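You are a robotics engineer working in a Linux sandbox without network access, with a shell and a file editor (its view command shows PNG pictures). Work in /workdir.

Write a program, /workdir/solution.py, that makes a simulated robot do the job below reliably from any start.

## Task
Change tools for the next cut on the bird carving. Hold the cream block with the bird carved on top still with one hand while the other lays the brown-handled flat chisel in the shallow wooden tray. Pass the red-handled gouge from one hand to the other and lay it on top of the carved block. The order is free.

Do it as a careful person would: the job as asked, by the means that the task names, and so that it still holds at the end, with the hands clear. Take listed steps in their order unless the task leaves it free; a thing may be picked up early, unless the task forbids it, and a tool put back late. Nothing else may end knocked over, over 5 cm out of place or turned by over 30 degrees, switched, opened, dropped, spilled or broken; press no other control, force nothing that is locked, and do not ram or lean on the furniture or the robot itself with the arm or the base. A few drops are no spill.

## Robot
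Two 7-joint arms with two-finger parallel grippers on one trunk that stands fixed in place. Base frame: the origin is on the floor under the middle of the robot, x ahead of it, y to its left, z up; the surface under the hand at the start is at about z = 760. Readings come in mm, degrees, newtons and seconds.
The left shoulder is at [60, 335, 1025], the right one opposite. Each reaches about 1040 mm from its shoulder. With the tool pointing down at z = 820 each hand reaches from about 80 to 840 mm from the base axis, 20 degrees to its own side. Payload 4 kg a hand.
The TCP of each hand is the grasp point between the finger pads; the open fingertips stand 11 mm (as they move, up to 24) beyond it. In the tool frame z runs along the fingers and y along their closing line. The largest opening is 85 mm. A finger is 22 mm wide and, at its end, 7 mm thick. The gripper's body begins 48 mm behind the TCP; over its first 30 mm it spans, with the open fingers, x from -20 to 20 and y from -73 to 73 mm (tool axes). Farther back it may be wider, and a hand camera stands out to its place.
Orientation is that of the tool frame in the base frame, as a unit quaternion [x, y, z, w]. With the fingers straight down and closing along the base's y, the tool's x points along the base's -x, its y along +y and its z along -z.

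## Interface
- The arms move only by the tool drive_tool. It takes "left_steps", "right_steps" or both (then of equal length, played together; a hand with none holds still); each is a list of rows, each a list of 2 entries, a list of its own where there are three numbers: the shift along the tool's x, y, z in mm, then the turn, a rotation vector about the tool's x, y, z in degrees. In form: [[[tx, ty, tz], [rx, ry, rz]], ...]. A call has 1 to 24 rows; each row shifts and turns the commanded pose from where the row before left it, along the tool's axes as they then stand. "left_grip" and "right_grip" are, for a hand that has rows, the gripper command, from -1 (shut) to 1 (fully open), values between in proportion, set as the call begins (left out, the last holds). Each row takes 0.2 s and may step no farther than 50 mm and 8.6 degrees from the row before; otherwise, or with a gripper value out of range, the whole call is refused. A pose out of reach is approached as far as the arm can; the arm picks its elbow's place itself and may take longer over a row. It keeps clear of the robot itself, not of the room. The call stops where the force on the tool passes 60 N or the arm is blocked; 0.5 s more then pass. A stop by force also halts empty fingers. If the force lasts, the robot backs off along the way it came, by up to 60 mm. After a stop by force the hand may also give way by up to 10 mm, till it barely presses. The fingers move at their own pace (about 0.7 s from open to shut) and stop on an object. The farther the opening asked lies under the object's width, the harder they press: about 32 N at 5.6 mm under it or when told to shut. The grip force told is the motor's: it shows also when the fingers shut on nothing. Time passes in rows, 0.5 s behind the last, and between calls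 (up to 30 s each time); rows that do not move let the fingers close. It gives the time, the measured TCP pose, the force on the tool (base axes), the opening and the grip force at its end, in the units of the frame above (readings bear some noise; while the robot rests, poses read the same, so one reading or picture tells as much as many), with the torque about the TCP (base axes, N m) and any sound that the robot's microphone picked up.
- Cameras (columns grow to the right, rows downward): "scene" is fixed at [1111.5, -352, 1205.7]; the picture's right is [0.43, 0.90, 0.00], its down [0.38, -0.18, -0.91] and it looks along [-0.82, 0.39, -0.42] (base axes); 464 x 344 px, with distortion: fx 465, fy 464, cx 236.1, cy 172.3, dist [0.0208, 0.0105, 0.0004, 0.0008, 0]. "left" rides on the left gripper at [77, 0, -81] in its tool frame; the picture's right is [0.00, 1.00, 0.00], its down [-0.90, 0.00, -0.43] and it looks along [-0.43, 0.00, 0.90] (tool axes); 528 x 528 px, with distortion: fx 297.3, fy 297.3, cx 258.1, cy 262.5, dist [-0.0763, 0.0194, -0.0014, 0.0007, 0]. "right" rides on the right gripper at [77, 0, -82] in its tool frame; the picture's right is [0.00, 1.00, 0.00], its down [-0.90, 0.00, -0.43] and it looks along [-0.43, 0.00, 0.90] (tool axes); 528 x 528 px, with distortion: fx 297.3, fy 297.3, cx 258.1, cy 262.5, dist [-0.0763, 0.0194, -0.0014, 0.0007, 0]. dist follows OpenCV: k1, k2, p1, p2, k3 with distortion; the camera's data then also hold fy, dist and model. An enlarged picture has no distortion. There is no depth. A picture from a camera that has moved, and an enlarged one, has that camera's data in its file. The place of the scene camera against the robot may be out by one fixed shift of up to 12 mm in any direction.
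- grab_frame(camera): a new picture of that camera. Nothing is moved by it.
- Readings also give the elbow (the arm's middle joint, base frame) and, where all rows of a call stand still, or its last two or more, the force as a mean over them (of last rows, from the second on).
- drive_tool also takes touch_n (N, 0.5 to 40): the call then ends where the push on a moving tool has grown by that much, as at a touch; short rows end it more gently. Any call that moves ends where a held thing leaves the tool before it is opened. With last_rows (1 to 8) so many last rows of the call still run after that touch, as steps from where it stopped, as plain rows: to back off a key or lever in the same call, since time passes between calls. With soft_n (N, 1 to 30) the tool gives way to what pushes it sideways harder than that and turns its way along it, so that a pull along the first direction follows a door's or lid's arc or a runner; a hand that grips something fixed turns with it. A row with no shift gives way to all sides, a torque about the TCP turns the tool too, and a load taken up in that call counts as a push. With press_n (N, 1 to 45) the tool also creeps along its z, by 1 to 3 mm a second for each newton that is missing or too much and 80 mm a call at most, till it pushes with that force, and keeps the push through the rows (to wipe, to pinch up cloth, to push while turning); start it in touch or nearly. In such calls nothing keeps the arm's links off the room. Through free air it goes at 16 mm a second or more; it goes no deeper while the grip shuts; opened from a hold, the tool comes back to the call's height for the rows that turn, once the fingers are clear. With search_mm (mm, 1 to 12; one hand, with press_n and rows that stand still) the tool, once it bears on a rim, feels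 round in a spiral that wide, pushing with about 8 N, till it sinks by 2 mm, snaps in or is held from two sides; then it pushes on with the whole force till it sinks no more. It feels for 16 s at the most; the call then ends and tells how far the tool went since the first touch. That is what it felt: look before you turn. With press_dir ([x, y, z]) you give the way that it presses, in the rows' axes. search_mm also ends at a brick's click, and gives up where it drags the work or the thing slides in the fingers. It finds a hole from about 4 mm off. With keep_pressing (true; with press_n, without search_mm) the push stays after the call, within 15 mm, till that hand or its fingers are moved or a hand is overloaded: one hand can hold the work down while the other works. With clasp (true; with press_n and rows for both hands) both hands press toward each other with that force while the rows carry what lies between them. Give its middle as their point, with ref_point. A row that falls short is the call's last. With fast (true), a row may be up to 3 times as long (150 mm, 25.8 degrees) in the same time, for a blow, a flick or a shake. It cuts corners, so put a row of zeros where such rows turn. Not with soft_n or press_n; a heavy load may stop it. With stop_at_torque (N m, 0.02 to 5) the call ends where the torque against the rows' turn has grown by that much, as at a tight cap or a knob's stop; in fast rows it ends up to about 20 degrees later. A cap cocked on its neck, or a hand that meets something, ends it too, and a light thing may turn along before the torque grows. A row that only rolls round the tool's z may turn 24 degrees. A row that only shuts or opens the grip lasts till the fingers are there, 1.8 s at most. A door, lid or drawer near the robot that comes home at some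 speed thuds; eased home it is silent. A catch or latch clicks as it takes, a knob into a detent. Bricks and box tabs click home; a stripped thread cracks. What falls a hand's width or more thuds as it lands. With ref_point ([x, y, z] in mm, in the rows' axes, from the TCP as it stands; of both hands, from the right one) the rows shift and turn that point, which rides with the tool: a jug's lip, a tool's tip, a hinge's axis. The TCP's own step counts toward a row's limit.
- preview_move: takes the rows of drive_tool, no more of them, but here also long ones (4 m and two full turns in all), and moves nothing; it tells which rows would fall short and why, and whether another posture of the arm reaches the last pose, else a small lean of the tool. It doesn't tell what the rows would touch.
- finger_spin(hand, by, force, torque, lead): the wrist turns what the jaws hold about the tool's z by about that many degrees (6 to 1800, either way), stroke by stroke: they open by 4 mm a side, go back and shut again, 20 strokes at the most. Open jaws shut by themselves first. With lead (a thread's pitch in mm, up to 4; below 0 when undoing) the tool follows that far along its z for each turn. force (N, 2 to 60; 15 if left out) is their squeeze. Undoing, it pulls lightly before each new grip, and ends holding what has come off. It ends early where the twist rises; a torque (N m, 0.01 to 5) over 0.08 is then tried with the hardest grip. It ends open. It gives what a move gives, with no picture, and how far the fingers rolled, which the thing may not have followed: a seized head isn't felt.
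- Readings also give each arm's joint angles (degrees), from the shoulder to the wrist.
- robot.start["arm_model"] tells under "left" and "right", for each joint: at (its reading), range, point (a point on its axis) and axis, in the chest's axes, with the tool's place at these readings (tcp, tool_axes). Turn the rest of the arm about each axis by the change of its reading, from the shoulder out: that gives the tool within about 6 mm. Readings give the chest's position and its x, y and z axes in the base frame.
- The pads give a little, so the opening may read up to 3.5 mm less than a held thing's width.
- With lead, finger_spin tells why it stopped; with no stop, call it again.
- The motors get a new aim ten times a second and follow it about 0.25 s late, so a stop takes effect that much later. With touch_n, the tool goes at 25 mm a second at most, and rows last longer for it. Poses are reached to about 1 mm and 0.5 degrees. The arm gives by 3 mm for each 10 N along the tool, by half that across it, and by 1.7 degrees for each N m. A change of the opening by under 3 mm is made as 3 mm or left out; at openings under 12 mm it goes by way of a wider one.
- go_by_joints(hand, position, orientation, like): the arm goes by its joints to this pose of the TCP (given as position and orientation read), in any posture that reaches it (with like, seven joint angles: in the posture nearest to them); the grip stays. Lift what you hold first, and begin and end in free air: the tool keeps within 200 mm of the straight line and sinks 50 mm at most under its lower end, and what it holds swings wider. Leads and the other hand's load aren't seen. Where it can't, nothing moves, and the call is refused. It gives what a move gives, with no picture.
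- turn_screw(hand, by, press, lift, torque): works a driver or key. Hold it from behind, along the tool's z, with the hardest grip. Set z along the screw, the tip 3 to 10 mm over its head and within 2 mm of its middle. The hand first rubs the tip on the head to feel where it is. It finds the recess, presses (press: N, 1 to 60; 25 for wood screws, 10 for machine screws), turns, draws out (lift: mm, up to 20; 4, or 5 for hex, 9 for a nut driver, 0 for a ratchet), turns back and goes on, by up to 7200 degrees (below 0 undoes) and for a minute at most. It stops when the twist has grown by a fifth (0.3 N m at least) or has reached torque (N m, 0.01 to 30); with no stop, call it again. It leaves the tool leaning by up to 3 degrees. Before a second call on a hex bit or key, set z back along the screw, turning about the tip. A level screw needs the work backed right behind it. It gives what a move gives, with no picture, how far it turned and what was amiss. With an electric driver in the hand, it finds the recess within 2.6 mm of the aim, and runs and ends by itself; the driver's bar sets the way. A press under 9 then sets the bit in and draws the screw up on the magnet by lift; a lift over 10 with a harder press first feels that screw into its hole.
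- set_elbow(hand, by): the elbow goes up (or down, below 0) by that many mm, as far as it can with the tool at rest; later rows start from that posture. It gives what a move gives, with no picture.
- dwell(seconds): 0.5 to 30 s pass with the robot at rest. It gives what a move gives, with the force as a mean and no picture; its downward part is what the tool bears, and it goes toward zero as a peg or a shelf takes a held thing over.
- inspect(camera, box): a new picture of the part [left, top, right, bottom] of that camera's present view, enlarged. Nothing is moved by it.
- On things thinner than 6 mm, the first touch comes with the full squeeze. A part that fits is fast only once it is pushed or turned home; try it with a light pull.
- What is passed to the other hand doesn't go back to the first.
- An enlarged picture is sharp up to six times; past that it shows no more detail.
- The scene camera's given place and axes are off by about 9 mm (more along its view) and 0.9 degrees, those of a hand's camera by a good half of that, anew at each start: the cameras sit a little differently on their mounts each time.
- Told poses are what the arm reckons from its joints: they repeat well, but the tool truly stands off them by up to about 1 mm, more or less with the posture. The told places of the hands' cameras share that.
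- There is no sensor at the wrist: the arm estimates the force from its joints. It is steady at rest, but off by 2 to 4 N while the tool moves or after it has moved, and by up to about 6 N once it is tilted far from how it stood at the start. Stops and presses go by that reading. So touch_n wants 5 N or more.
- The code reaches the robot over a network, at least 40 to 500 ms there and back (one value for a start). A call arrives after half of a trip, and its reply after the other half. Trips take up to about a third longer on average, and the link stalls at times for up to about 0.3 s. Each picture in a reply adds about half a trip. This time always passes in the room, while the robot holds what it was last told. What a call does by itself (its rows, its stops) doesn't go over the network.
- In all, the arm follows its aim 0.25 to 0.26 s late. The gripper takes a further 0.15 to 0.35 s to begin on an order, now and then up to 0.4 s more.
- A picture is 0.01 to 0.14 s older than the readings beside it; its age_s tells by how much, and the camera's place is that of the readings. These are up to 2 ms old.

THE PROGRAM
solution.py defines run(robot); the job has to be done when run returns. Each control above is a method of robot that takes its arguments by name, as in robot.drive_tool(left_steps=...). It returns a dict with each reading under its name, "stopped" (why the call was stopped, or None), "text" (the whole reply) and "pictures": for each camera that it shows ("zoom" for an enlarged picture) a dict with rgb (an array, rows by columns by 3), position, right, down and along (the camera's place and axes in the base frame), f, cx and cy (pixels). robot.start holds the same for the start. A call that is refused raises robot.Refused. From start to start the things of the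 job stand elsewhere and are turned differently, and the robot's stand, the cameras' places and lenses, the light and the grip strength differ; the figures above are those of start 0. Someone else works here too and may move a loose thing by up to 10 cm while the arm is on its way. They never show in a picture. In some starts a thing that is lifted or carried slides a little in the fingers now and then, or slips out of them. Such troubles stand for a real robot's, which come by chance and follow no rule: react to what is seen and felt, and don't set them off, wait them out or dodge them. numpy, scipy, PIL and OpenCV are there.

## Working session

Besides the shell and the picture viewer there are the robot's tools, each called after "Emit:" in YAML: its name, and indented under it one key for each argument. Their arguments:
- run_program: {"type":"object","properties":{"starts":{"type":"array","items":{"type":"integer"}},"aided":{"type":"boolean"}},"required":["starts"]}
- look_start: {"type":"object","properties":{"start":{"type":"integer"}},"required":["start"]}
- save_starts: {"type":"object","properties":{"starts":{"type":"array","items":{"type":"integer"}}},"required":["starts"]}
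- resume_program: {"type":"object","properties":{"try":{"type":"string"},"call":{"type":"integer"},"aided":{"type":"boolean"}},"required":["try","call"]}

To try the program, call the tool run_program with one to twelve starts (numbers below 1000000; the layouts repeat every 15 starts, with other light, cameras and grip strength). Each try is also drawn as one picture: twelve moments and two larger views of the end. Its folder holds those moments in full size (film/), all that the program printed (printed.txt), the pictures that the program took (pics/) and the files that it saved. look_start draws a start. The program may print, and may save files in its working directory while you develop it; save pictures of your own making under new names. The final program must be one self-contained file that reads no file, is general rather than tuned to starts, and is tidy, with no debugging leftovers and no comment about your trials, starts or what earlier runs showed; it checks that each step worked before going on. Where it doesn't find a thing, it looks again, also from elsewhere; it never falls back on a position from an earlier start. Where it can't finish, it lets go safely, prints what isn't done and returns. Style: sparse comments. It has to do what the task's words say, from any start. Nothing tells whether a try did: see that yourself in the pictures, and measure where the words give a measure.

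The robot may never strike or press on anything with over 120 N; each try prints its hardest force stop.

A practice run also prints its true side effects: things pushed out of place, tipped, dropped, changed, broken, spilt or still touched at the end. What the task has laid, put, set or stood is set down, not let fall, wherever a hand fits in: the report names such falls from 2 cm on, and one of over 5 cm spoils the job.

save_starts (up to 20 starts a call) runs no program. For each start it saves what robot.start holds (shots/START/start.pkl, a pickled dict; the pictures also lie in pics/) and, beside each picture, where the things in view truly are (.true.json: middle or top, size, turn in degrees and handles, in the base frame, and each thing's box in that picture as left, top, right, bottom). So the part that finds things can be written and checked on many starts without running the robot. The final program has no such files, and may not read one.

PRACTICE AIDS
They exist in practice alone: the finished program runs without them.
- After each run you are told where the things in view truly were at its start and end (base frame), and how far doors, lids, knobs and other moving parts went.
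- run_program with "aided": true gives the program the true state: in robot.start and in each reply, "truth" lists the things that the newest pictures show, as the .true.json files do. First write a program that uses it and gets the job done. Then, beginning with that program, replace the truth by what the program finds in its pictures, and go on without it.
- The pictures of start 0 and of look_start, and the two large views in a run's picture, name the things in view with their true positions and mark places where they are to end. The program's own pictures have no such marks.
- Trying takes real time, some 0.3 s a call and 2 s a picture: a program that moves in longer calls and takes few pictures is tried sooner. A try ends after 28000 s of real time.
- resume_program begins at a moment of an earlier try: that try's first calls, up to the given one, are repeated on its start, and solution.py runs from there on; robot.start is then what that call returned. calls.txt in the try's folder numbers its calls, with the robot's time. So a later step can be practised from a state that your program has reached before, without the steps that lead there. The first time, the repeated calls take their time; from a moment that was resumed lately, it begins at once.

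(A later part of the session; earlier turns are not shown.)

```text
truly, at the end (base frame, mm): carved bird block middle [597.0, 204.0, 791.0], turned -93.0 degrees; flat chisel middle [318.0, -3.0, 776.0], turned -50.0 degrees; tool tray top [330.0, 8.0, 765.0], turned 130.0 degrees; narrow gouge middle [605.0, 212.0, 832.0], turned 42.0 degrees; sanding block middle [565.0, 385.0, 775.0], turned -10.0 degrees; rubber carving mat middle [580.0, -285.0, 761.0], turned -87.0 degrees; art brush middle [525.0, -500.0, 765.0], turned -87.0 degrees; wide gouge middle [365.0, 37.0, 776.0], turned 132.0 degrees; eraser middle [730.0, -330.0, 766.0], turned -70.0 degrees; volume knob middle [685.0, -545.0, 822.0], turned to 0.0 degrees (shut 0.0, open 270.0); amplifier middle [700.0, -500.0, 787.0], turned -90.0 degrees; wood chip middle [640.0, 70.0, 761.0], turned -90.0 degrees; control key middle [765.0, 362.0, 776.0], slid to -0.0 (shut 0.0, open 3.0); tool tray middle [330.0, 8.0, 771.0], turned 130.0 degrees; wood chip middle [651.0, 61.0, 761.0], turned -90.0 degrees; wood chip middle [648.0, 52.0, 761.0], turned -90.0 degrees
truly, parts that move: control key slides from 0 (shut) to 3 (open) mm: -0 at the start, -0 to -0 on the way, -0 at the end; function key slides from 0 (shut) to 3 (open) mm: -0 at the start, -0 to -0 on the way, -0 at the end; alt key slides from 0 (shut) to 3 (open) mm: -0 at the start, -0 to -0 on the way, -0 at the end; space bar slides from 0 (shut) to 3 (open) mm: -0 at the start, -0 to -0 on the way, -0 at the end; letter z key slides from 0 (shut) to 3 (open) mm: -0 at the start, -0 to -0 on the way, -0 at the end; shift key slides from 0 (shut) to 3 (open) mm: -0 at the start, -0 to -0 on the way, -0 at the end; letter x key slides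 from 0 (shut) to 3 (open) mm: -0 at the start, -0 to -0 on the way, -0 at the end; amplifier power switch turns from -22 (shut) to 22 (open) degrees: -22 at the start, -22 to -22 on the way, -22 at the end
.9
[ 102   50]    moved chisel [559.  72. 813. -25.] [316.  -2. 814. -50.] 1 hand chisel over
[ 102   50] in hand chisel over grip [-12. 180.   0.  15.] true offset -10.4 depth 15.8 side 0.7 tilt 1 w 21.1 41.9
[ 103   50] joints [ 24.7  39.3 -42.8 108.8  36.7  46.1  42.5] [ 23.5  40.4 -45.  108.2  38.3  47.7  41.1]
[ 113   54] lowered True [310.8   5.1 791.6 129.9   0. ] [310.1   4.8 791.3 490.    0. ] [-0.4, -0.5, -0.1] stopped in row 9 (right hand): the force on the tool changed by as much as was asked; the commanded pose now lies on the row's line, as far along as the tool got
[ 113   54] holder [2.1, 0.9, 13.5] [ 602.4  216.4  844.5 -100.3  -38.2]
[ 123   58] holder [2.2, 0.8, 13.1] [ 602.4  216.4  844.5 -100.3  -38.2]
[ 124   58]    moved chisel [317.  -2. 814. -50.] [318.  -3. 776. -50.] 0 check chisel
[ 126   59] eased [ 599.8  217.2  865.5 -100.2  -38. ]
[ 152   79] closed 21.1 41.6 [ 401.   195.5  788.3 -150.2   17.9] [ 400.4  195.8  787.9 -150.    18. ] [-0.6, 0.8, 0.6]
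[ 153   79] in hand gouge closed grip [ 9.   0.  18.  17.8] true offset 9.4 depth 18.2 side -0.1 tilt 0 w 21.1 41.6
[ 157   80]    moved gouge [ 414.  203.  771. -150.] [ 414.  203.  815. -150.] 0 hand gouge lifted
[ 157   80] in hand gouge lifted grip [ 9.   0.  18.  17.8] true offset 9.5 depth 19.0 side 0.0 tilt 0 w 21.1 42.2
[ 187   94]    moved gouge [ 414.  203.  815. -150.] [551. -99. 812. -30.] 0 hand gouge meeting
[ 187   94] in hand gouge meeting grip [ 9.   0.  18.  17.8] true offset 8.4 depth 19.1 side -0.3 tilt 0 w 21.1 41.8
[ 196   98] taker at False [496.2 -68.8 829.  150.4  23.9] [496.5 -68.2 829.  150.1  24. ]
[ 200   99] both 21.1 21.1 [0.4, 0.2, 0.7] [-0.1, 0.5, -2.2]
[ 201   99] in hand gouge both grip [-55.  180.   24.   18.6] true offset -55.1 depth 18.6 side 1.1 tilt 0 w 21.1 41.8
[ 213  105] in hand gouge taken grip [-55.  180.   24.   18.6] true offset -55.3 depth 18.5 side 1.1 tilt 0 w 21.1 41.9
[ 221  108]    moved gouge [551. -99. 812. -30.] [606. 213. 868.  42.] 1 hand gouge over
[ 221  108] in hand gouge over grip [-55.  180.   24.   18.6] true offset -56.0 depth 18.5 side 0.7 tilt 1 w 21.1 41.6
[ 232  112] lowered True [ 558.9  169.8  849.1 -137.9   24. ] [ 558.8  169.4  849.4 -137.8   24. ] [-0.5, 0.8, 2.1] stopped in row 10 (left hand): the force on the tool changed by as much as was asked; the commanded pose now lies on the row's line, as far along as the tool got
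[ 238  116]    moved gouge [606. 212. 868.  42.] [605. 212. 832.  42.] 0 check gouge

start 4: the program ran to its end; ended at 213 s after 144 calls; force stops 0; side effects: flat chisel was let fall 3 cm into its place; picture: runs/005_start4/film.png
truly, at the start (base frame, mm): carved bird block middle [713.0, -145.0, 791.0], turned -176.0 degrees; flat chisel middle [559.0, 21.0, 771.0], turned -25.0 degrees; tool tray top [479.0, -136.0, 765.0], turned -88.0 degrees; narrow gouge middle [309.0, 269.0, 771.0], turned -126.0 degrees; wide gouge middle [434.0, -138.0, 776.0], turned -86.0 degrees; rubber carving mat middle [580.0, -335.0, 761.0], turned -87.0 degrees; tool tray middle [479.0, -136.0, 771.0], turned -88.0 degrees; sanding block middle [565.0, 335.0, 775.0], turned -10.0 degrees; eraser middle [730.0, -380.0, 766.0], turned -70.0 degrees; art brush middle [525.0, -550.0, 765.0], turned -87.0 degrees; wood chip middle [640.0, 20.0, 761.0], turned -90.0 degrees; control key middle [765.0, 312.0, 776.0], slid to -0.0 (shut 0.0, open 3.0); function key middle [777.0, 292.0, 776.0], slid to -0.0 (shut 0.0, open 3.0); alt key middle [790.0, 272.0, 776.0], slid to -0.0 (shut 0.0, open 3.0); pencil middle [786.0, -271.0, 764.0], turned -87.0 degrees; shift key middle [786.0, 314.0, 778.0], slid to -0.0 (shut 0.0, open 3.0)
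truly, at the end (base frame, mm): carved bird block middle [712.0, -146.0, 791.0], turned -177.0 degrees; flat chisel middle [481.0, -14.0, 771.0], turned -10.0 degrees; tool tray top [479.0, -136.0, 765.0], turned -88.0 degrees; narrow gouge middle [699.0, -147.0, 832.0], turned -177.0 degrees; sanding block middle [565.0, 335.0, 775.0], turned -10.0 degrees; wide gouge middle [434.0, -138.0, 776.0], turned -86.0 degrees; rubber carving mat middle [580.0, -335.0, 761.0], turned -87.0 degrees; tool tray middle [479.0, -136.0, 771.0], turned -88.0 degrees; amplifier power switch middle [679.0, -489.0, 823.0], turned to -22.0 degrees (shut -22.0, open 22.0); art brush middle [525.0, -550.0, 765.0], turned -87.0 degrees; source knob middle [682.0, -539.0, 822.0], turned to 0.0 degrees (shut 0.0, open 70.0); control key middle [765.0, 312.0, 776.0], slid to -0.0 (shut 0.0, open 3.0); function key middle [777.0, 292.0, 776.0], slid to -0.0 (shut 0.0, open 3.0); shift key middle [786.0, 314.0, 778.0], slid to -0.0 (shut 0.0, open 3.0); alt key middle [790.0, 272.0, 776.0], slid to -0.0 (shut 0.0, open 3.0); wood chip middle [630.0, -24.0, 761.0], turned -91.0 degrees
truly, parts that move: control key slides from 0 (shut) to 3 (open) mm: -0 at the start, -0 to -0 on the way, -0 at the end; function key slides from 0 (shut) to 3 (open) mm: -0 at the start, -0 to -0 on the way, -0 at the end; alt key slides from 0 (shut) to 3 (open) mm: -0 at the start, -0 to -0 on the way, -0 at the end; shift key slides from 0 (shut) to 3 (open) mm: -0 at the start, -0 to -0 on the way, -0 at the end; letter z key slides from 0 (shut) to 3 (open) mm: -0 at the start, -0 to -0 on the way, -0 at the end; letter x key slides from 0 (shut) to 3 (open) mm: -0 at the start, -0 to -0 on the way, -0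 at the end; amplifier power switch turns from -22 (shut) to 22 (open) degrees: -22 at the start, -22 to -22 on the way, -22 at the end; caps lock key slides from 0 (shut) to 3 (open) mm: -0 at the start, -0 to -0 on the way, -0 at the end
ssing [-2.8, -0.7, 13.5] [ 711.2 -155.4  844.    80.   -25.2]
[ 256  118] TROUBLE the fingers landed on something beside the chisel
[ 307  147] closed 21.3 44.2 [344.3 318.  788.3  54.2  17.8] [344.6 317.9 787.9  54.   18. ] [-2.1, 0.7, 0.9]
[ 309  147] in hand gouge closed grip [-55.  180.   18.   17.8] true offset -54.8 depth 18.2 side 0.2 tilt 0 w 21.3 44.2
[ 313  148]    moved gouge [ 309.  269.  771. -126.] [ 309.  270.  815. -126.] 0 hand gouge lifted
[ 313  148] in hand gouge lifted grip [-55.  180.   18.   17.8] true offset -54.7 depth 19.0 side -1.0 tilt 0 w 21.3 44.1
[ 316  150] TROUBLE the left hand did not get there: stopped in row 5 (left hand): the held thing left the tool; the commanded pose is now the measured one
[ 333  160]    moved gouge [ 309.  270.  815. -126.] [ 396.  223.  771. -137.] 135 again
[ 358  175] closed 21.3 44.4 [440.  264.4 788.6  43.   18. ] [440.2 264.3 787.9  43.   18. ] [-1.2, 0.8, -0.3]
[ 359  175] in hand gouge closed grip [-55.  180.   18.   17.8] true offset -54.7 depth 18.5 side -0.7 tilt 135 w 21.3 44.4
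[ 363  176]    moved gouge [ 396.  223.  771. -136.] [ 397.  223.  814. -136.] 135 hand gouge lifted
[ 363  176] in hand gouge lifted grip [-55.  180.   18.   17.8] true offset -53.9 depth 19.5 side -0.4 tilt 135 w 21.3 43.5
[ 382  183]    moved gouge [ 397.  223.  814. -136.] [ 451.  200.  813. -149.] 135 hand gouge meeting
[ 382  183] in hand gouge meeting grip [-55.  180.   18.   17.8] true offset -54.0 depth 18.7 side -0.5 tilt 135 w 21.3 43.8
[ 396  188] taker at False [ 436.4  193.   829.  -149.5   23.9] [ 436.6  191.8  830.  -149.7   24. ]
[ 403  191] both 21.3 21.3 [-1.4, -4.3, 1.0] [-2.2, 3.1, -2.7]
[ 405  191] in hand gouge both grip [ 9.   0.  24.  18.6] true offset 8.8 depth 17.1 side 0.3 tilt 135 w 21.3 44.6
[ 419  196] in hand gouge taken grip [ 9.   0.  24.  18.6] true offset 8.9 depth 18.3 side 0.4 tilt 135 w 21.3 43.5
[ 432  201]    moved gouge [ 449.  202.  812. -149.] [ 700. -146.  868. -177.] 135 hand gouge over
[ 432  201] in hand gouge over grip [ 9.   0.  24.  18.6] true offset 8.7 depth 18.0 side 0.5 tilt 135 w 21.3 43.5
[ 444  206] lowered True [ 683.9 -147.7  848.4 -177.1   24.1] [ 684.  -147.4  848.9 -177.2   24. ] [-1.2, -1.1, 0.9] stopped in row 11 (right hand): the force on the tool changed by as much as was asked; the commanded pose now lies on the row's line, as far along as the tool got
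[ 452  210]    moved gouge [ 700. -146.  869. -177.] [ 699. -147.  832. -177.] 134 check gouge

start 5: the program ran to its end; ended at 111 s after 78 calls; force stops 0; side effects: none; picture: runs/005_start5/film.png
truly, at the start (base frame, mm): carved bird block middle [620.0, 154.0, 791.0], turned 86.0 degrees; flat chisel middle [559.0, 21.0, 771.0], turned -25.0 degrees; tool tray top [331.0, -309.0, 765.0], turned 12.0 degrees; narrow gouge middle [445.0, 192.0, 771.0], turned 148.0 degrees; wood chip middle [630.0, -24.0, 761.0], turned -91.0 degrees; sanding block middle [565.0, 335.0, 775.0], turned -10.0 degrees; wood chip middle [640.0, 20.0, 761.0], turned -90.0 degrees; rubber carving mat middle [580.0, -335.0, 761.0], turned -87.0 degrees; tool tray middle [331.0, -309.0, 771.0], turned 12.0 degrees; wide gouge middle [340.0, -353.0, 776.0], turned 14.0 degrees; pencil middle [786.0, -271.0, 764.0], turned -87.0 degrees; control key middle [765.0, 312.0, 776.0], slid to -0.0 (shut 0.0, open 3.0); function key middle [777.0, 292.0, 776.0], slid to -0.0 (shut 0.0, open 3.0); alt key middle [790.0, 272.0, 776.0], slid to -0.0 (shut 0.0, open 3.0); eraser middle [730.0, -380.0, 766.0], turned -70.0 degrees; shift key middle [786.0, 314.0, 778.0], slid to -0.0 (shut 0.0, open 3.0)
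truly, at the end (base frame, mm): carved bird block middle [620.0, 156.0, 791.0], turned 87.0 degrees; flat chisel middle [329.0, -292.0, 776.0], turned -168.0 degrees; tool tray top [331.0, -309.0, 765.0], turned 12.0 degrees; narrow gouge middle [621.0, 169.0, 832.0], turned 87.0 degrees; wide gouge middle [340.0, -353.0, 776.0], turned 14.0 degrees; sanding block middle [565.0, 335.0, 775.0], turned -10.0 degrees; tool tray middle [331.0, -309.0, 771.0], turned 12.0 degrees; rubber carving mat middle [580.0, -335.0, 761.0], turned -87.0 degrees; art brush middle [525.0, -550.0, 765.0], turned -87.0 degrees; eraser middle [730.0, -380.0, 766.0], turned -70.0 degrees; control key middle [765.0, 312.0, 776.0], slid to -0.0 (shut 0.0, open 3.0); function key middle [777.0, 292.0, 776.0], slid to -0.0 (shut 0.0, open 3.0); shift key middle [786.0, 314.0, 778.0], slid to -0.0 (shut 0.0, open 3.0); alt key middle [790.0, 272.0, 776.0], slid to -0.0 (shut 0.0, open 3.0); wood chip middle [630.0, -24.0, 761.0], turned -91.0 degrees; amplifier middle [700.0, -550.0, 787.0], turned -90.0 degrees
truly, parts that move: control key slides from 0 (shut) to 3 (open) mm: -0 at the start, -0 to -0 on the way, -0 at the end; function key slides from 0 (shut) to 3 (open) mm: -0 at the start, -0 to -0 on the way, -0 at the end; alt key slides from 0 (shut) to 3 (open) mm: -0 at the start, -0 to -0 on the way, -0 at the end; shift key slides from 0 (shut) to 3 (open) mm: -0 at the start, -0 to -0 on the way, -0 at the end; letter z key slides from 0 (shut) to 3 (open) mm: -0 at the start, -0 to -0 on the way, -0 at the end; letter x key slides from 0 (shut) to 3 (open) mm: -0 at the start, -0 to -0 on the way, -0 at the end; letter c key slides from 0 (shut) to 3 (open) mm: -0 at the start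, -0 to -0 on the way, -0 at the end; caps lock key slides from 0 (shut) to 3 (open) mm: -0 at the start, -0 to -0 on the way, -0 at the end
 104   47]    moved chisel [559.  21. 816. -25.] [ 328. -291.  814. -168.] 4 hand chisel over
[ 104   47] in hand chisel over grip [-12.  180.   24.   18.6] true offset -10.6 depth 21.7 side -0.1 tilt 4 w 21.2 39.9
[ 105   47] joints [ -8.8  37.4 -26.6 110.1  16.2  61.4 -15.5] [-10.3  38.  -28.6 110.3  17.4  61.3 -16.6]
[ 117   50] lowered True [ 345.9 -288.4  796.4   12.    24.1] [ 346.3 -287.7  795.3  372.    24. ] [1.2, 1.0, -1.0] stopped in row 10 (right hand): the force on the tool changed by as much as was asked; the commanded pose now lies on the row's line, as far along as the tool got
[ 117   50] holder [-1.1, -1.2, 14.9] [ 623.2  165.7  843.5 -100.2  -38.3]
[ 126   54] holder [-0.7, -1.5, 15.1] [ 623.3  165.7  843.5 -100.   -38.3]
[ 127   54]    moved chisel [ 328. -291.  814. -168.] [ 329. -292.  776. -168.] 0 check chisel
[ 130   56] eased [ 622.   167.   863.6 -100.   -37.7]
[ 155   74] closed 21.2 39.5 [432.8 200.2 788.3 148.   18. ] [432.7 199.7 787.9 148.   18. ] [0.3, 1.4, -0.9]
[ 157   74] in hand gouge closed grip [ 9.   0.  18.  17.8] true offset 9.1 depth 18.2 side -0.4 tilt 0 w 21.2 39.5
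[ 160   75]    moved gouge [445. 192. 771. 148.] [446. 192. 815. 148.] 0 hand gouge lifted
[ 160   75] in hand gouge lifted grip [ 9.   0.  18.  17.8] true offset 9.6 depth 18.3 side 0.2 tilt 0 w 21.2 39.4
[ 175   83]    moved gouge [446. 192. 815. 148.] [451.   0. 814. 120.] 1 hand gouge meeting
[ 175   83] in hand gouge meeting grip [ 9.   0.  18.  17.8] true offset 9.5 depth 19.0 side 0.2 tilt 1 w 21.2 39.6
[ 184   87] taker at False [481.6 -55.  831.2 -59.9  23.8] [482.2 -54.2 831.  300.1  24. ]
[ 188   89] both 21.2 21.2 [1.9, 1.8, -0.8] [-0.6, -0.1, -2.4]
[ 189   89] in hand gouge both grip [-55.  180.   24.   18.6] true offset -55.2 depth 19.2 side -0.4 tilt 1 w 21.2 39.5
[ 204   96] in hand gouge taken grip [-55.  180.   24.   18.6] true offset -55.7 depth 19.0 side 0.3 tilt 0 w 21.2 39.6
[ 212  100]    moved gouge [450.   0. 814. 120.] [622. 167. 867.  87.] 1 hand gouge over
[ 212  100] in hand gouge over grip [-55.  180.   24.   18.6] true offset -56.1 depth 18.2 side -0.5 tilt 1 w 21.2 39.4
[ 221  104] lowered True [617.4 104.4 849.1 -93.1  24.3] [617.  103.6 849.1 -93.3  24. ] [-1.2, -0.7, -1.7] stopped in row 11 (right hand): the force on the tool changed by as much as was asked; the commanded pose now lies on the row's line, as far along as the tool got
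[ 228  107]    moved gouge [622. 167. 867.  87.] [621. 169. 832.  87.] 5 check gouge

start 6: the program ran to its end; ended at 142 s after 79 calls; force stops 0; side effects: none; picture: runs/005_start6/film.png
truly, at the start (base frame, mm): carved bird block middle [549.0, -243.0, 791.0], turned -63.0 degrees; flat chisel middle [559.0, -29.0, 771.0], turned -25.0 degrees; tool tray top [381.0, -150.0, 765.0], turned -100.0 degrees; narrow gouge middle [336.0, 201.0, 771.0], turned 30.0 degrees; rubber carving mat middle [580.0, -385.0, 761.0], turned -87.0 degrees; tool tray middle [381.0, -150.0, 771.0], turned -100.0 degrees; wide gouge middle [336.0, -142.0, 776.0], turned -98.0 degrees; wood chip middle [640.0, -30.0, 761.0], turned -90.0 degrees; sanding block middle [565.0, 285.0, 775.0], turned -10.0 degrees; eraser middle [730.0, -430.0, 766.0], turned -70.0 degrees; source knob middle [682.0, -589.0, 822.0], turned to 0.0 degrees (shut 0.0, open 70.0); art brush middle [525.0, -600.0, 765.0], turned -87.0 degrees; pencil middle [786.0, -321.0, 764.0], turned -87.0 degrees; amplifier middle [700.0, -600.0, 787.0], turned -90.0 degrees; volume knob middle [685.0, -645.0, 822.0], turned to 0.0 degrees (shut 0.0, open 270.0); pencil middle [815.0, -320.0, 764.0], turned -92.0 degrees
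truly, at the end (base frame, mm): carved bird block middle [549.0, -243.0, 791.0], turned -64.0 degrees; flat chisel middle [398.0, -154.0, 776.0], turned -100.0 degrees; tool tray top [381.0, -150.0, 765.0], turned -100.0 degrees; narrow gouge middle [555.0, -254.0, 832.0], turned -65.0 degrees; sanding block middle [565.0, 285.0, 775.0], turned -10.0 degrees; rubber carving mat middle [580.0, -385.0, 761.0], turned -87.0 degrees; tool tray middle [381.0, -150.0, 771.0], turned -100.0 degrees; wide gouge middle [336.0, -142.0, 776.0], turned -98.0 degrees; wood chip middle [622.0, -146.0, 760.0], turned -90.0 degrees; amplifier power switch middle [679.0, -539.0, 823.0], turned to -22.0 degrees (shut -22.0, open 22.0); eraser middle [730.0, -430.0, 766.0], turned -70.0 degrees; art brush middle [525.0, -600.0, 765.0], turned -87.0 degrees; source knob middle [682.0, -589.0, 822.0], turned to 0.0 degrees (shut 0.0, open 70.0); pencil middle [786.0, -321.0, 764.0], turned -87.0 degrees
truly, parts that move: source knob turns from 0 (shut) to 70 (open) degrees: 0 at the start, 0 to 0 on the way, 0 at the end; volume knob turns from 0 (shut) to 270 (open) degrees: 0 at the start, 0 to 0 on the way, 0 at the end; control key slides from 0 (shut) to 3 (open) mm: -0 at the start, -0 to -0 on the way, -0 at the end; function key slides from 0 (shut) to 3 (open) mm: -0 at the start, -0 to -0 on the way, -0 at the end; alt key slides from 0 (shut) to 3 (open) mm: -0 at the start, -0 to -0 on the way, -0 at the end; shift key slides from 0 (shut) to 3 (open) mm: -0 at the start, -0 to -0 on the way, -0 at the end; letter z key slides from 0 (shut) to 3 (open) mm: -0 at the start, -0 to -0 on the way, -0 at the end; caps lock key slides from 0 (shut) to 3 (open) mm: -0 at the start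, -0 to -0 on the way, -0 at the end
   moved chisel [559. -29. 814. -25.] [ 398. -153.  815. -100.] 1 hand chisel over
[ 139   64] in hand chisel over grip [-12.   0.   0.  15.] true offset -11.5 depth 14.8 side 0.4 tilt 1 w 21.1 40.8
[ 141   64] joints [ 36.6  53.7 -36.2  72.9  32.5  63.1  24. ] [ 36.5  53.9 -36.4  72.6  32.3  63.7  24.4]
[ 154   70] lowered True [ 399.8 -141.9  791.2  -99.7    0.1] [ 399.9 -141.7  790.3 -100.     0. ] [1.0, 1.2, 0.8] stopped in row 10 (left hand): the force on the tool changed by as much as was asked; the commanded pose now lies on the row's line, as far along as the tool got
[ 154   70] holder [0.2, 1.8, 13.8] [ 552.6 -251.3  843.8  100.3  -24.9]
[ 168   74] holder [0.4, 2.2, 13.0] [ 552.6 -251.3  843.8  100.3  -24.9]
[ 170   74]    moved chisel [ 399. -153.  815. -100.] [ 398. -154.  776. -100.] 0 check chisel
[ 173   76] eased [ 550.9 -251.9  867.3  100.3  -24.7]
[ 203   99] closed 21.1 41.4 [348.7 208.8 787.9  29.6  17.9] [348.6 208.2 787.9  30.   18. ] [-0.2, -0.8, 0.6]
[ 205   99] in hand gouge closed grip [ 9.   0.  18.  17.8] true offset 9.4 depth 17.8 side 0.4 tilt 0 w 21.1 41.4
[ 209  101]    moved gouge [336. 201. 771.  30.] [335. 200. 815.  30.] 0 hand gouge lifted
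[ 209  101] in hand gouge lifted grip [ 9.   0.  18.  17.8] true offset 9.7 depth 17.5 side 0.1 tilt 0 w 21.1 40.2
[ 229  110]    moved gouge [335. 200. 815.  30.] [500.  50. 815.   0.] 0 hand gouge meeting
[ 229  110] in hand gouge meeting grip [ 9.   0.  18.  17.8] true offset 9.1 depth 18.0 side 0.5 tilt 0 w 21.1 40.3
[ 242  115] taker at False [ 437.5   51.3  831.9 -179.9   24. ] [437.4  50.6 832.  180.   24. ]
[ 246  117] both 21.1 21.1 [0.0, -0.2, 1.3] [0.2, 1.7, -1.0]
[ 248  117] in hand gouge both grip [-55.  180.   24.   18.6] true offset -54.6 depth 18.9 side 0.2 tilt 0 w 21.1 40.5
[ 266  124] in hand gouge taken grip [-55.  180.   24.   18.6] true offset -54.6 depth 18.8 side -0.1 tilt 0 w 21.1 41.0
[ 276  129]    moved gouge [500.  51. 815.   0.] [ 553. -254.  867.  -64.] 0 hand gouge over
[ 276  129] in hand gouge over grip [-55.  180.   24.   18.6] true offset -54.0 depth 19.4 side -0.2 tilt 0 w 21.1 40.8
[ 288  134] lowered True [ 527.2 -196.9  849.7  115.7   24.2] [ 527.3 -198.1  850.2  115.7   24. ] [1.1, 2.1, 0.5] stopped in row 10 (right hand): the force on the tool changed by as much as was asked; the commanded pose now lies on the row's line, as far along as the tool got
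[ 298  138]    moved gouge [ 553. -254.  867.  -64.] [ 555. -254.  832.  -65.] 5 check gouge

start 7: the program ran to its end; ended at 114 s after 79 calls; force stops 0; side effects: none; picture: runs/005_start7/film.png
truly, at the start (base frame, mm): carved bird block middle [740.0, -157.0, 791.0], turned -129.0 degrees; flat chisel middle [609.0, 21.0, 771.0], turned -25.0 degrees; tool tray top [424.0, -311.0, 765.0], turned 158.0 degrees; narrow gouge middle [333.0, 117.0, 771.0], turned 113.0 degrees; wide gouge middle [441.0, -269.0, 776.0], turned 160.0 degrees; tool tray middle [424.0, -311.0, 771.0], turned 158.0 degrees; rubber carving mat middle [630.0, -335.0, 761.0], turned -87.0 degrees; wood chip middle [690.0, 20.0, 761.0], turned -90.0 degrees; art brush middle [575.0, -550.0, 765.0], turned -87.0 degrees; source knob middle [732.0, -539.0, 822.0], turned to 0.0 degrees (shut 0.0, open 70.0); sanding block middle [615.0, 335.0, 775.0], turned -10.0 degrees; eraser middle [780.0, -380.0, 766.0], turned -70.0 degrees; amplifier middle [750.0, -550.0, 787.0], turned -90.0 degrees; volume knob middle [735.0, -595.0, 822.0], turned to 0.0 degrees (shut 0.0, open 270.0); pencil middle [836.0, -270.0, 764.0], turned -87.0 degrees; speaker plug middle [777.0, -602.0, 826.0], turned -90.0 degrees
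truly, at the end (base frame, mm): carved bird block middle [740.0, -157.0, 791.0], turned -129.0 degrees; flat chisel middle [418.0, -327.0, 776.0], turned -22.0 degrees; tool tray top [424.0, -311.0, 765.0], turned 158.0 degrees; narrow gouge middle [728.0, -157.0, 832.0], turned -174.0 degrees; wide gouge middle [441.0, -269.0, 776.0], turned 160.0 degrees; tool tray middle [424.0, -311.0, 771.0], turned 158.0 degrees; sanding block middle [615.0, 335.0, 775.0], turned -10.0 degrees; rubber carving mat middle [630.0, -335.0, 761.0], turned -87.0 degrees; art brush middle [575.0, -550.0, 765.0], turned -87.0 degrees; amplifier power switch middle [729.0, -489.0, 823.0], turned to -22.0 degrees (shut -22.0, open 22.0); source knob middle [732.0, -539.0, 822.0], turned to 0.0 degrees (shut 0.0, open 70.0)
truly, parts that move: source knob turns from 0 (shut) to 70 (open) degrees: 0 at the start, 0 to 0 on the way, 0 at the end; volume knob turns from 0 (shut) to 270 (open) degrees: 0 at the start, 0 to 0 on the way, 0 at the end; control key slides from 0 (shut) to 3 (open) mm: -0 at the start, -0 to -0 on the way, -0 at the end; function key slides from 0 (shut) to 3 (open) mm: -0 at the start, -0 to -0 on the way, -0 at the end; alt key slides from 0 (shut) to 3 (open) mm: -0 at the start, -0 to -0 on the way, -0 at the end; shift key slides from 0 (shut) to 3 (open) mm: -0 at the start, -0 to -0 on the way, -0 at the end; letter z key slides from 0 (shut) to 3 (open) mm: -0 at the start, -0 to -0 on the way, -0 at the end; letter x key slides from 0 (shut) to 3 (open) mm: -0 at the start, -0 to -0 on the way, -0 at the end
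 21. 814. -25.] [ 418. -328.  813.  -22.] 0 hand chisel over
[  97   43] in hand chisel over grip [-12.    0.  -24.   18.6] true offset -12.0 depth 20.0 side -0.2 tilt 0 w 21.2 26.3
[  98   43] joints [ 49.6  71.5 -62.6  54.9  82.8  74.9 -80.4] [ 48.8  72.4 -65.6  55.3  85.4  76.4 -80.8]
[ 108   47] lowered True [ 399.3 -319.9  793.4  -22.   -24.2] [ 398.8 -319.6  793.8  338.   -24. ] [0.6, 1.3, 2.2] stopped in row 10 (left hand): the force on the tool changed by as much as was asked; the commanded pose now lies on the row's line, as far along as the tool got
[ 108   47] holder [-2.2, -0.6, 13.9] [ 733.  -169.4  843.9   59.9  -38.3]
[ 117   51] holder [-2.1, -0.6, 13.8] [ 733.  -169.4  843.9   59.9  -38.3]
[ 118   51]    moved chisel [ 418. -328.  813.  -22.] [ 418. -327.  776.  -22.] 0 check chisel
[ 120   52] eased [ 733.  -168.6  866.7   59.9  -37.8]
[ 152   75] closed 21.2 26.3 [356.6  60.8 787.6 -66.7  17.7] [356.6  61.3 787.9 293.   18. ] [-0.5, -0.4, 3.1]
[ 153   75] in hand gouge closed grip [-55.  180.   18.   17.8] true offset -56.6 depth 17.4 side -0.7 tilt 0 w 21.2 26.3
[ 156   76]    moved gouge [333. 118. 771. 113.] [333. 119. 816. 112.] 0 hand gouge lifted
[ 156   76] in hand gouge lifted grip [-55.  180.   18.   17.8] true offset -57.0 depth 17.9 side 0.9 tilt 0 w 21.2 26.9
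[ 176   86]    moved gouge [333. 119. 816. 112.] [ 448.  100.  814. -151.] 0 hand gouge meeting
[ 176   86] in hand gouge meeting grip [-55.  180.   18.   17.8] true offset -56.5 depth 17.9 side -0.1 tilt 0 w 21.2 26.7
[ 187   90] taker at False [ 433.3   91.2  830.7 -150.4   24.3] [ 434.2   90.8  831.  -150.1   24. ]
[ 191   92] both 21.2 21.2 [-0.4, 0.8, 2.6] [2.6, 0.6, 0.5]
[ 191   92] in hand gouge both grip [ 9.   0.  24.  18.6] true offset 9.6 depth 18.4 side 0.7 tilt 0 w 21.2 27.0
[ 205   98] in hand gouge taken grip [ 9.   0.  24.  18.6] true offset 9.7 depth 18.3 side 0.4 tilt 0 w 21.2 26.6
[ 215  102]    moved gouge [ 448.  100.  814. -151.] [ 730. -157.  867. -174.] 0 hand gouge over
[ 215  102] in hand gouge over grip [ 9.   0.  24.  18.6] true offset 9.6 depth 18.6 side 0.8 tilt 0 w 21.2 26.7
[ 224  106] lowered True [ 711.2 -159.8  849.1 -173.9   24.6] [ 711.  -160.1  849.5 -173.8   24. ] [-1.5, 0.6, 3.2] stopped in row 11 (right hand): the force on the tool changed by as much as was asked; the commanded pose now lies on the row's line, as far along as the tool got
[ 230  110]    moved gouge [ 730. -157.  867. -174.] [ 728. -157.  832. -174.] 0 check gouge

start 8: the program ran to its end; ended at 159 s after 101 calls; force stops 0; side effects: none; picture: runs/005_start8/film.png
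truly, at the start (base frame, mm): carved bird block middle [736.0, -199.0, 791.0], turned 98.0 degrees; flat chisel middle [609.0, 21.0, 771.0], turned -25.0 degrees; tool tray top [402.0, -141.0, 765.0], turned -170.0 degrees; narrow gouge middle [447.0, 80.0, 771.0], turned -179.0 degrees; rubber carving mat middle [630.0, -335.0, 761.0], turned -87.0 degrees; amplifier power switch middle [729.0, -489.0, 823.0], turned to -22.0 degrees (shut -22.0, open 22.0); art brush middle [575.0, -550.0, 765.0], turned -87.0 degrees; tool tray middle [402.0, -141.0, 771.0], turned -170.0 degrees; wide gouge middle [394.0, -97.0, 776.0], turned -168.0 degrees; sanding block middle [615.0, 335.0, 775.0], turned -10.0 degrees; source knob middle [732.0, -539.0, 822.0], turned to 0.0 degrees (shut 0.0, open 70.0); eraser middle [780.0, -380.0, 766.0], turned -70.0 degrees; volume knob middle [735.0, -595.0, 822.0], turned to 0.0 degrees (shut 0.0, open 270.0); amplifier middle [750.0, -550.0, 787.0], turned -90.0 degrees; speaker plug middle [777.0, -603.0, 826.0], turned -90.0 degrees
truly, at the end (base frame, mm): carved bird block middle [737.0, -200.0, 791.0], turned 97.0 degrees; flat chisel middle [405.0, -159.0, 776.0], turned 10.0 degrees; tool tray top [402.0, -141.0, 765.0], turned -170.0 degrees; narrow gouge middle [725.0, -202.0, 832.0], turned -173.0 degrees; tool tray middle [402.0, -141.0, 771.0], turned -170.0 degrees; rubber carving mat middle [630.0, -335.0, 761.0], turned -87.0 degrees; wide gouge middle [394.0, -97.0, 776.0], turned -168.0 degrees; art brush middle [575.0, -550.0, 765.0], turned -87.0 degrees; amplifier power switch middle [729.0, -489.0, 823.0], turned to -22.0 degrees (shut -22.0, open 22.0); wood chip middle [607.0, 48.0, 760.0], turned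 -90.0 degrees; source knob middle [732.0, -539.0, 822.0], turned to 0.0 degrees (shut 0.0, open 70.0); eraser middle [780.0, -380.0, 766.0], turned -70.0 degrees
truly, parts that move: amplifier power switch turns from -22 (shut) to 22 (open) degrees: -22 at the start, -22 to -22 on the way, -22 at the end; source knob turns from 0 (shut) to 70 (open) degrees: 0 at the start, 0 to 0 on the way, 0 at the end; volume knob turns from 0 (shut) to 270 (open) degrees: 0 at the start, 0 to 0 on the way, 0 at the end; control key slides from 0 (shut) to 3 (open) mm: -0 at the start, -0 to -0 on the way, -0 at the end; function key slides from 0 (shut) to 3 (open) mm: -0 at the start, -0 to -0 on the way, -0 at the end; alt key slides from 0 (shut) to 3 (open) mm: -0 at the start, -0 to -0 on the way, -0 at the end; shift key slides from 0 (shut) to 3 (open) mm: -0 at the start, -0 to -0 on the way, -0 at the end; letter z key slides from 0 (shut) to 3 (open) mm: -0 at the start, -0 to -0 on the way, -0 at the end
. 815. -29.] [ 405. -158.  814.   10.] 0 hand chisel over
[ 185   90] in hand chisel over grip [-12.   0.   0.  15.] true offset -12.6 depth 14.8 side 0.1 tilt 0 w 21.2 30.3
[ 187   90] joints [ 52.4  50.1  -6.9  70.4   6.5  59.9 -69.9] [ 51.8  50.1  -7.9  70.2   6.9  60.2 -70.3]
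[ 198   94] lowered True [ 392.2 -160.9  790.1   10.1   -0. ] [ 392.7 -160.6  790.3   10.     0. ] [-0.3, 2.1, 0.4] stopped in row 11 (left hand): the force on the tool changed by as much as was asked; the commanded pose now lies on the row's line, as far along as the tool got
[ 198   94] holder [1.0, 0.7, 14.4] [ 736.8 -203.5  843.3   59.7  -12.2]
[ 207   98] holder [0.9, 0.6, 14.1] [ 736.8 -203.5  843.3   59.7  -12.2]
[ 208   98]    moved chisel [ 404. -158.  814.   10.] [ 405. -159.  776.   10.] 0 check chisel
[ 211  101] eased [ 734.3 -203.9  861.2   59.6  -11.9]
[ 240  122] closed 21.2 29.9 [507.6  81.5 788.7   1.   17.9] [507.5  81.1 787.9   1.   18. ] [0.5, 0.4, 1.0]
[ 241  122] in hand gouge closed grip [-55.  180.   18.   17.8] true offset -54.9 depth 18.6 side 0.3 tilt 0 w 21.2 29.9
[ 245  124]    moved gouge [ 447.   80.  771. -179.] [ 447.   80.  813. -179.] 0 hand gouge lifted
[ 245  124] in hand gouge lifted grip [-55.  180.   18.   17.8] true offset -54.8 depth 19.5 side 0.2 tilt 0 w 21.2 30.0
[ 260  130]    moved gouge [ 447.   80.  813. -179.] [ 450.   99.  814. -180.] 0 hand gouge meeting
[ 260  130] in hand gouge meeting grip [-55.  180.   18.   17.8] true offset -54.5 depth 18.8 side 0.5 tilt 0 w 21.2 29.9
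[ 270  135] taker at False [ 433.    99.   830.9 -179.9   24.2] [ 433.4   99.4  831.  -179.9   24. ]
[ 274  137] both 21.2 21.2 [2.0, -0.3, 1.0] [-1.3, -0.6, -0.9]
[ 276  137] in hand gouge both grip [ 9.   0.  24.  18.6] true offset 9.4 depth 18.5 side 0.1 tilt 0 w 21.2 29.5
[ 288  143] in hand gouge taken grip [ 9.   0.  24.  18.6] true offset 9.5 depth 18.3 side 0.3 tilt 0 w 21.2 29.5
[ 301  148]    moved gouge [ 450.   99.  814. -180.] [ 725. -203.  867. -173.] 0 hand gouge over
[ 301  148] in hand gouge over grip [ 9.   0.  24.  18.6] true offset 9.5 depth 17.6 side -0.2 tilt 0 w 21.2 29.8
[ 312  152] lowered True [ 709.2 -203.4  853.4 -173.2   24.2] [ 708.5 -203.4  848.6 -173.2   24. ] [0.7, -0.1, 1.6] stopped in row 9 (right hand): the force on the tool changed by as much as was asked; the commanded pose now lies on the row's line, as far along as the tool got
[ 319  156]    moved gouge [ 725. -203.  867. -173.] [ 725. -202.  832. -173.] 0 check gouge

start 9: the program ran to its end; ended at 184 s after 118 calls; force stops 0; side effects: none; picture: runs/005_start9/film.png
truly, at the start (base frame, mm): carved bird block middle [768.0, -53.0, 791.0], turned -121.0 degrees; flat chisel middle [609.0, 71.0, 771.0], turned -25.0 degrees; tool tray top [407.0, -305.0, 765.0], turned 103.0 degrees; narrow gouge middle [360.0, 236.0, 771.0], turned 52.0 degrees; wide gouge middle [451.0, -295.0, 776.0], turned 105.0 degrees; tool tray middle [407.0, -305.0, 771.0], turned 103.0 degrees; rubber carving mat middle [630.0, -285.0, 761.0], turned -87.0 degrees; eraser middle [780.0, -330.0, 766.0], turned -70.0 degrees; art brush middle [575.0, -500.0, 765.0], turned -87.0 degrees; source knob middle [732.0, -489.0, 822.0], turned to 0.0 degrees (shut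 0.0, open 70.0); wood chip middle [690.0, 70.0, 761.0], turned -90.0 degrees; pencil middle [836.0, -221.0, 764.0], turned -87.0 degrees; pencil middle [865.0, -220.0, 764.0], turned -92.0 degrees; sanding block middle [615.0, 385.0, 775.0], turned -10.0 degrees; amplifier middle [750.0, -500.0, 787.0], turned -90.0 degrees
truly, at the end (base frame, mm): carved bird block middle [767.0, -54.0, 791.0], turned -122.0 degrees; flat chisel middle [390.0, -308.0, 776.0], turned -77.0 degrees; tool tray top [407.0, -305.0, 765.0], turned 103.0 degrees; narrow gouge middle [573.0, 9.0, 771.0], turned 17.0 degrees; wide gouge middle [451.0, -295.0, 776.0], turned 105.0 degrees; tool tray middle [407.0, -305.0, 771.0], turned 103.0 degrees; rubber carving mat middle [630.0, -285.0, 761.0], turned -87.0 degrees; sanding block middle [615.0, 385.0, 775.0], turned -10.0 degrees; art brush middle [575.0, -500.0, 765.0], turned -87.0 degrees; amplifier power switch middle [729.0, -439.0, 823.0], turned to -22.0 degrees (shut -22.0, open 22.0); source knob middle [732.0, -489.0, 822.0], turned to 0.0 degrees (shut 0.0, open 70.0); eraser middle [780.0, -330.0, 766.0], turned -70.0 degrees; volume knob middle [735.0, -545.0, 822.0], turned to 0.0 degrees (shut 0.0, open 270.0); amplifier middle [750.0, -500.0, 787.0], turned -90.0 degrees
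truly, parts that move: source knob turns from 0 (shut) to 70 (open) degrees: 0 at the start, 0 to 0 on the way, 0 at the end; control key slides from 0 (shut) to 3 (open) mm: -0 at the start, -0 to -0 on the way, -0 at the end; function key slides from 0 (shut) to 3 (open) mm: -0 at the start, -0 to -0 on the way, -0 at the end; alt key slides from 0 (shut) to 3 (open) mm: -0 at the start, -0 to -0 on the way, -0 at the end; shift key slides from 0 (shut) to 3 (open) mm: -0 at the start, -0 to -0 on the way, -0 at the end; letter z key slides from 0 (shut) to 3 (open) mm: -0 at the start, -0 to -0 on the way, -0 at the end; amplifier power switch turns from -22 (shut) to 22 (open) degrees: -22 at the start, -22 to -22 on the way, -22 at the end; volume knob turns from 0 (shut) to 270 (open) degrees: 0 at the start, 0 to 0 on the way, 0 at the end
losed grip [ 9.   0.  18.  17.8] true offset 8.7 depth 18.0 side -0.2 tilt 0 w 21.1 22.2
[ 191   97]    moved gouge [360. 236. 771.  52.] [360. 236. 815.  52.] 0 hand gouge lifted
[ 191   97] in hand gouge lifted grip [ 9.   0.  18.  17.8] true offset 9.0 depth 18.4 side -0.0 tilt 0 w 21.1 22.0
[ 194   99] TROUBLE the left hand did not get there: stopped in row 4 (left hand): the held thing left the tool; the commanded pose is now the measured one
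[ 207  108]    moved gouge [360. 236. 815.  52.] [328. 256. 771.  41.] 45 again
[ 225  121] closed 21.1 22.1 [338.9 265.4 788.3  41.1  17.5] [338.9 265.5 787.9  41.   18. ] [-0.5, -0.3, 1.3]
[ 227  121] in hand gouge closed grip [ 9.   0.  18.  17.8] true offset 8.9 depth 18.1 side -0.2 tilt 45 w 21.1 22.1
[ 230  122]    moved gouge [328. 256. 771.  41.] [329. 256. 814.  41.] 45 hand gouge lifted
[ 230  122] in hand gouge lifted grip [ 9.   0.  18.  17.8] true offset 8.7 depth 18.6 side 0.6 tilt 45 w 21.1 21.8
[ 236  125] TROUBLE the left hand did not get there: stopped in row 10 (left hand): the held thing left the tool; the commanded pose is now the measured one
[ 248  134]    moved gouge [329. 256. 814.  41.] [438. 123. 771.  43.] 135 again
[ 269  147] closed 21.1 21.8 [448.3 132.4 787.8  42.7  17.7] [448.6 132.9 787.9  43.   18. ] [-0.1, -1.0, 0.4]
[ 270  147] in hand gouge closed grip [ 9.   0.  18.  17.8] true offset 8.6 depth 17.6 side -0.1 tilt 135 w 21.1 21.8
[ 276  149]    moved gouge [438. 123. 771.  43.] [438. 124. 815.  43.] 135 hand gouge lifted
[ 276  149] in hand gouge lifted grip [ 9.   0.  18.  17.8] true offset 8.4 depth 17.4 side -0.2 tilt 135 w 21.1 21.5
[ 296  158]    moved gouge [438. 124. 815.  43.] [451. 100. 814.  30.] 135 hand gouge meeting
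[ 296  158] in hand gouge meeting grip [ 9.   0.  18.  17.8] true offset 8.6 depth 18.1 side 0.6 tilt 135 w 21.1 22.1
[ 306  163] taker at False [ 396.2   69.2  830.8 -149.9   23.9] [396.6  69.1 831.  210.2  24. ]
[ 309  164] both 21.1 21.1 [0.5, -0.2, -0.4] [1.2, -1.6, 1.0]
[ 311  164] in hand gouge both grip [-55.  180.   24.   18.6] true offset -55.2 depth 18.8 side -0.6 tilt 135 w 21.1 21.8
[ 324  170] in hand gouge taken grip [-55.  180.   24.   18.6] true offset -55.3 depth 18.4 side -0.6 tilt 135 w 21.1 21.5
[ 330  173] TROUBLE the right hand did not get there: stopped in row 10 (right hand): the held thing left the tool; the commanded pose is now the measured one
[ 344  183]    moved gouge [451. 100. 814.  30.] [573.   9. 771.  17.] 90 again

start 10: the program ran to its end; ended at 131 s after 78 calls; force stops 0; side effects: none; picture: runs/005_start10/film.png
truly, at the start (base frame, mm): carved bird block middle [641.0, -226.0, 791.0], turned -180.0 degrees; flat chisel middle [559.0, -29.0, 771.0], turned -25.0 degrees; tool tray top [317.0, -8.0, 765.0], turned -170.0 degrees; narrow gouge middle [289.0, 189.0, 771.0], turned -170.0 degrees; rubber carving mat middle [580.0, -385.0, 761.0], turned -87.0 degrees; wide gouge middle [309.0, 36.0, 776.0], turned -168.0 degrees; tool tray middle [317.0, -8.0, 771.0], turned -170.0 degrees; sanding block middle [565.0, 285.0, 775.0], turned -10.0 degrees; amplifier power switch middle [679.0, -539.0, 823.0], turned to -22.0 degrees (shut -22.0, open 22.0); eraser middle [730.0, -430.0, 766.0], turned -70.0 degrees
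truly, at the end (base frame, mm): carved bird block middle [641.0, -226.0, 791.0], turned -180.0 degrees; flat chisel middle [321.0, -25.0, 776.0], turned 10.0 degrees; tool tray top [317.0, -8.0, 765.0], turned -170.0 degrees; narrow gouge middle [628.0, -226.0, 832.0], turned 180.0 degrees; sanding block middle [565.0, 285.0, 775.0], turned -10.0 degrees; rubber carving mat middle [580.0, -385.0, 761.0], turned -87.0 degrees; amplifier power switch middle [679.0, -539.0, 823.0], turned to -22.0 degrees (shut -22.0, open 22.0); wood chip middle [630.0, -74.0, 761.0], turned -91.0 degrees; wide gouge middle [309.0, 36.0, 776.0], turned -168.0 degrees; eraser middle [730.0, -430.0, 766.0], turned -70.0 degrees; wood chip middle [647.0, -57.0, 761.0], turned -90.0 degrees; tool tray middle [317.0, -8.0, 771.0], turned -170.0 degrees; art brush middle [525.0, -600.0, 765.0], turned -87.0 degrees; wood chip middle [648.0, -48.0, 761.0], turned -90.0 degrees; source knob middle [682.0, -589.0, 822.0], turned to 0.0 degrees (shut 0.0, open 70.0); wood chip middle [640.0, -30.0, 761.0], turned -90.0 degrees
truly, parts that move: amplifier power switch turns from -22 (shut) to 22 (open) degrees: -22 at the start, -22 to -22 on the way, -22 at the end; control key slides from 0 (shut) to 3 (open) mm: -0 at the start, -0 to -0 on the way, -0 at the end; function key slides from 0 (shut) to 3 (open) mm: -0 at the start, -0 to -0 on the way, -0 at the end; alt key slides from 0 (shut) to 3 (open) mm: -0 at the start, -0 to -0 on the way, -0 at the end; shift key slides from 0 (shut) to 3 (open) mm: -0 at the start, -0 to -0 on the way, -0 at the end; letter z key slides from 0 (shut) to 3 (open) mm: -0 at the start, -0 to -0 on the way, -0 at the end; caps lock key slides from 0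 (shut) to 3 (open) mm: -0 at the start, -0 to -0 on the way, -0 at the end; letter x key slides from 0 (shut) to 3 (open) mm: -0 at the start, -0 to -0 on the way, -0 at the end
[559. -29. 816. -25.] [320. -25. 815.  10.] 1 hand chisel over
[ 107   52] in hand chisel over grip [-12. 180.   0.  15.] true offset -11.9 depth 15.6 side 0.2 tilt 1 w 21.2 38.2
[ 108   52] joints [ 29.6  39.5 -38.7 105.3  33.3  46.8  84.8] [ 28.6  40.3 -40.4 105.   34.5  47.7  83.6]
[ 118   56] lowered True [ 308.1  -28.1  790.7 -170.2    0.1] [308.3 -27.5 791.1 190.    0. ] [0.5, 0.6, -0.9] stopped in row 10 (left hand): the force on the tool changed by as much as was asked; the commanded pose now lies on the row's line, as far along as the tool got
[ 118   56] holder [0.0, -3.2, 14.7] [ 642.7 -231.7  844.4   59.7  -12.3]
[ 127   60] holder [-0.1, -3.3, 14.8] [ 642.7 -231.7  844.4   59.6  -12.3]
[ 129   60]    moved chisel [320. -25. 815.  10.] [321. -25. 776.  10.] 0 check chisel
[ 132   63] eased [ 639.7 -229.9  864.2   59.8  -12.2]
[ 166   89] closed 21.2 37.8 [349.  199.6 788.4  10.4  17.9] [348.6 199.5 787.9  10.   18. ] [-1.2, 0.8, -0.6]
[ 167   89] in hand gouge closed grip [-55.  180.   18.   17.8] true offset -55.3 depth 18.3 side -0.0 tilt 0 w 21.2 37.8
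[ 171   91]    moved gouge [ 289.  189.  771. -170.] [ 288.  189.  815. -170.] 0 hand gouge lifted
[ 171   91] in hand gouge lifted grip [-55.  180.   18.   17.8] true offset -55.5 depth 18.9 side -0.3 tilt 0 w 21.2 37.5
[ 190  100]    moved gouge [ 288.  189.  815. -170.] [ 449.  199.  813. -151.] 0 hand gouge meeting
[ 190  100] in hand gouge meeting grip [-55.  180.   18.   17.8] true offset -55.6 depth 18.3 side 0.8 tilt 0 w 21.2 37.6
[ 200  104] taker at False [ 435.1  191.6  830.1 -150.4   24.3] [ 434.5  190.9  830.  -150.3   24. ]
[ 204  106] both 21.2 21.2 [-1.9, -1.3, -0.3] [-1.9, 1.7, -1.5]
[ 206  106] in hand gouge both grip [ 9.   0.  24.  18.6] true offset 9.1 depth 18.6 side 0.8 tilt 0 w 21.2 38.2
[ 219  112] in hand gouge taken grip [ 9.   0.  24.  18.6] true offset 9.2 depth 18.5 side 0.6 tilt 0 w 21.2 37.9
[ 232  118]    moved gouge [ 449.  200.  813. -151.] [ 628. -226.  867.  180.] 0 hand gouge over
[ 232  118] in hand gouge over grip [ 9.   0.  24.  18.6] true offset 8.6 depth 19.0 side 0.5 tilt 0 w 21.2 37.2
[ 244  122] lowered True [ 612.4 -226.5  849.2  179.8   24.1] [ 612.7 -226.   849.8  179.9   24. ] [-2.3, 0.9, 1.2] stopped in row 10 (right hand): the force on the tool changed by as much as was asked; the commanded pose now lies on the row's line, as far along as the tool got
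[ 252  126]    moved gouge [ 628. -226.  867.  180.] [ 628. -226.  832.  180.] 5 check gouge

start 12: the program ran to its end; ended at 124 s after 78 calls; force stops 0; side effects: none; picture: runs/005_start12/film.png
truly, at the start (base frame, mm): carved bird block middle [654.0, -205.0, 791.0], turned -162.0 degrees; flat chisel middle [609.0, -29.0, 771.0], turned -25.0 degrees; tool tray top [397.0, -279.0, 765.0], turned 13.0 degrees; narrow gouge middle [508.0, -121.0, 771.0], turned 8.0 degrees; wide gouge middle [407.0, -323.0, 776.0], turned 15.0 degrees; tool tray middle [397.0, -279.0, 771.0], turned 13.0 degrees; wood chip middle [690.0, -30.0, 761.0], turned -90.0 degrees; wood chip middle [697.0, -57.0, 761.0], turned -90.0 degrees; rubber carving mat middle [630.0, -385.0, 761.0], turned -87.0 degrees; sanding block middle [615.0, 285.0, 775.0], turned -10.0 degrees
truly, at the end (base frame, mm): carved bird block middle [654.0, -205.0, 791.0], turned -162.0 degrees; flat chisel middle [393.0, -263.0, 776.0], turned 13.0 degrees; tool tray top [397.0, -279.0, 765.0], turned 13.0 degrees; narrow gouge middle [658.0, -217.0, 832.0], turned -72.0 degrees; wide gouge middle [407.0, -323.0, 776.0], turned 15.0 degrees; tool tray middle [397.0, -279.0, 771.0], turned 13.0 degrees; sanding block middle [615.0, 285.0, 775.0], turned -10.0 degrees; rubber carving mat middle [630.0, -385.0, 761.0], turned -87.0 degrees; wood chip middle [680.0, -74.0, 761.0], turned -91.0 degrees; amplifier power switch middle [729.0, -539.0, 823.0], turned to -22.0 degrees (shut -22.0, open 22.0); art brush middle [575.0, -600.0, 765.0], turned -87.0 degrees; wood chip middle [697.0, -57.0, 761.0], turned -90.0 degrees; eraser middle [780.0, -430.0, 766.0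], turned -70.0 degrees; wood chip middle [698.0, -48.0, 761.0], turned -90.0 degrees
truly, parts that move: control key slides from 0 (shut) to 3 (open) mm: -0 at the start, -0 to -0 on the way, -0 at the end; function key slides from 0 (shut) to 3 (open) mm: -0 at the start, -0 to -0 on the way, -0 at the end; shift key slides from 0 (shut) to 3 (open) mm: -0 at the start, -0 to -0 on the way, -0 at the end; alt key slides from 0 (shut) to 3 (open) mm: -0 at the start, -0 to -0 on the way, -0 at the end; letter z key slides from 0 (shut) to 3 (open) mm: -0 at the start, -0 to -0 on the way, -0 at the end; caps lock key slides from 0 (shut) to 3 (open) mm: -0 at the start, -0 to -0 on the way, -0 at the end; amplifier power switch turns from -22 (shut) to 22 (open) degrees: -22 at the start, -22 to -22 on the way, -22 at the end; space bar slides from 0 (shut) to 3 (open) mm: -0 at the start, -0 to -0 on the way, -0 at the end
. -25.] [ 394. -262.  814.   13.] 0 hand chisel over
[  99   50] in hand chisel over grip [-12.    0.  -12.   16.9] true offset -12.3 depth 16.5 side 0.7 tilt 0 w 21.3 39.7
[ 101   50] joints [ 67.7  60.1   1.1  48.9  12.   69.6 -84. ] [ 66.8  59.9  -1.   49.1  13.6  69.6 -84.9]
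[ 110   54] lowered True [ 377.6 -266.2  792.7   13.1  -12.1] [ 377.8 -265.5  791.6   13.   -12. ] [-1.0, -0.7, 1.1] stopped in row 10 (left hand): the force on the tool changed by as much as was asked; the commanded pose now lies on the row's line, as far along as the tool got
[ 110   54] holder [-1.3, -2.3, 13.8] [ 652.8 -214.1  845.1   60.1  -25.3]
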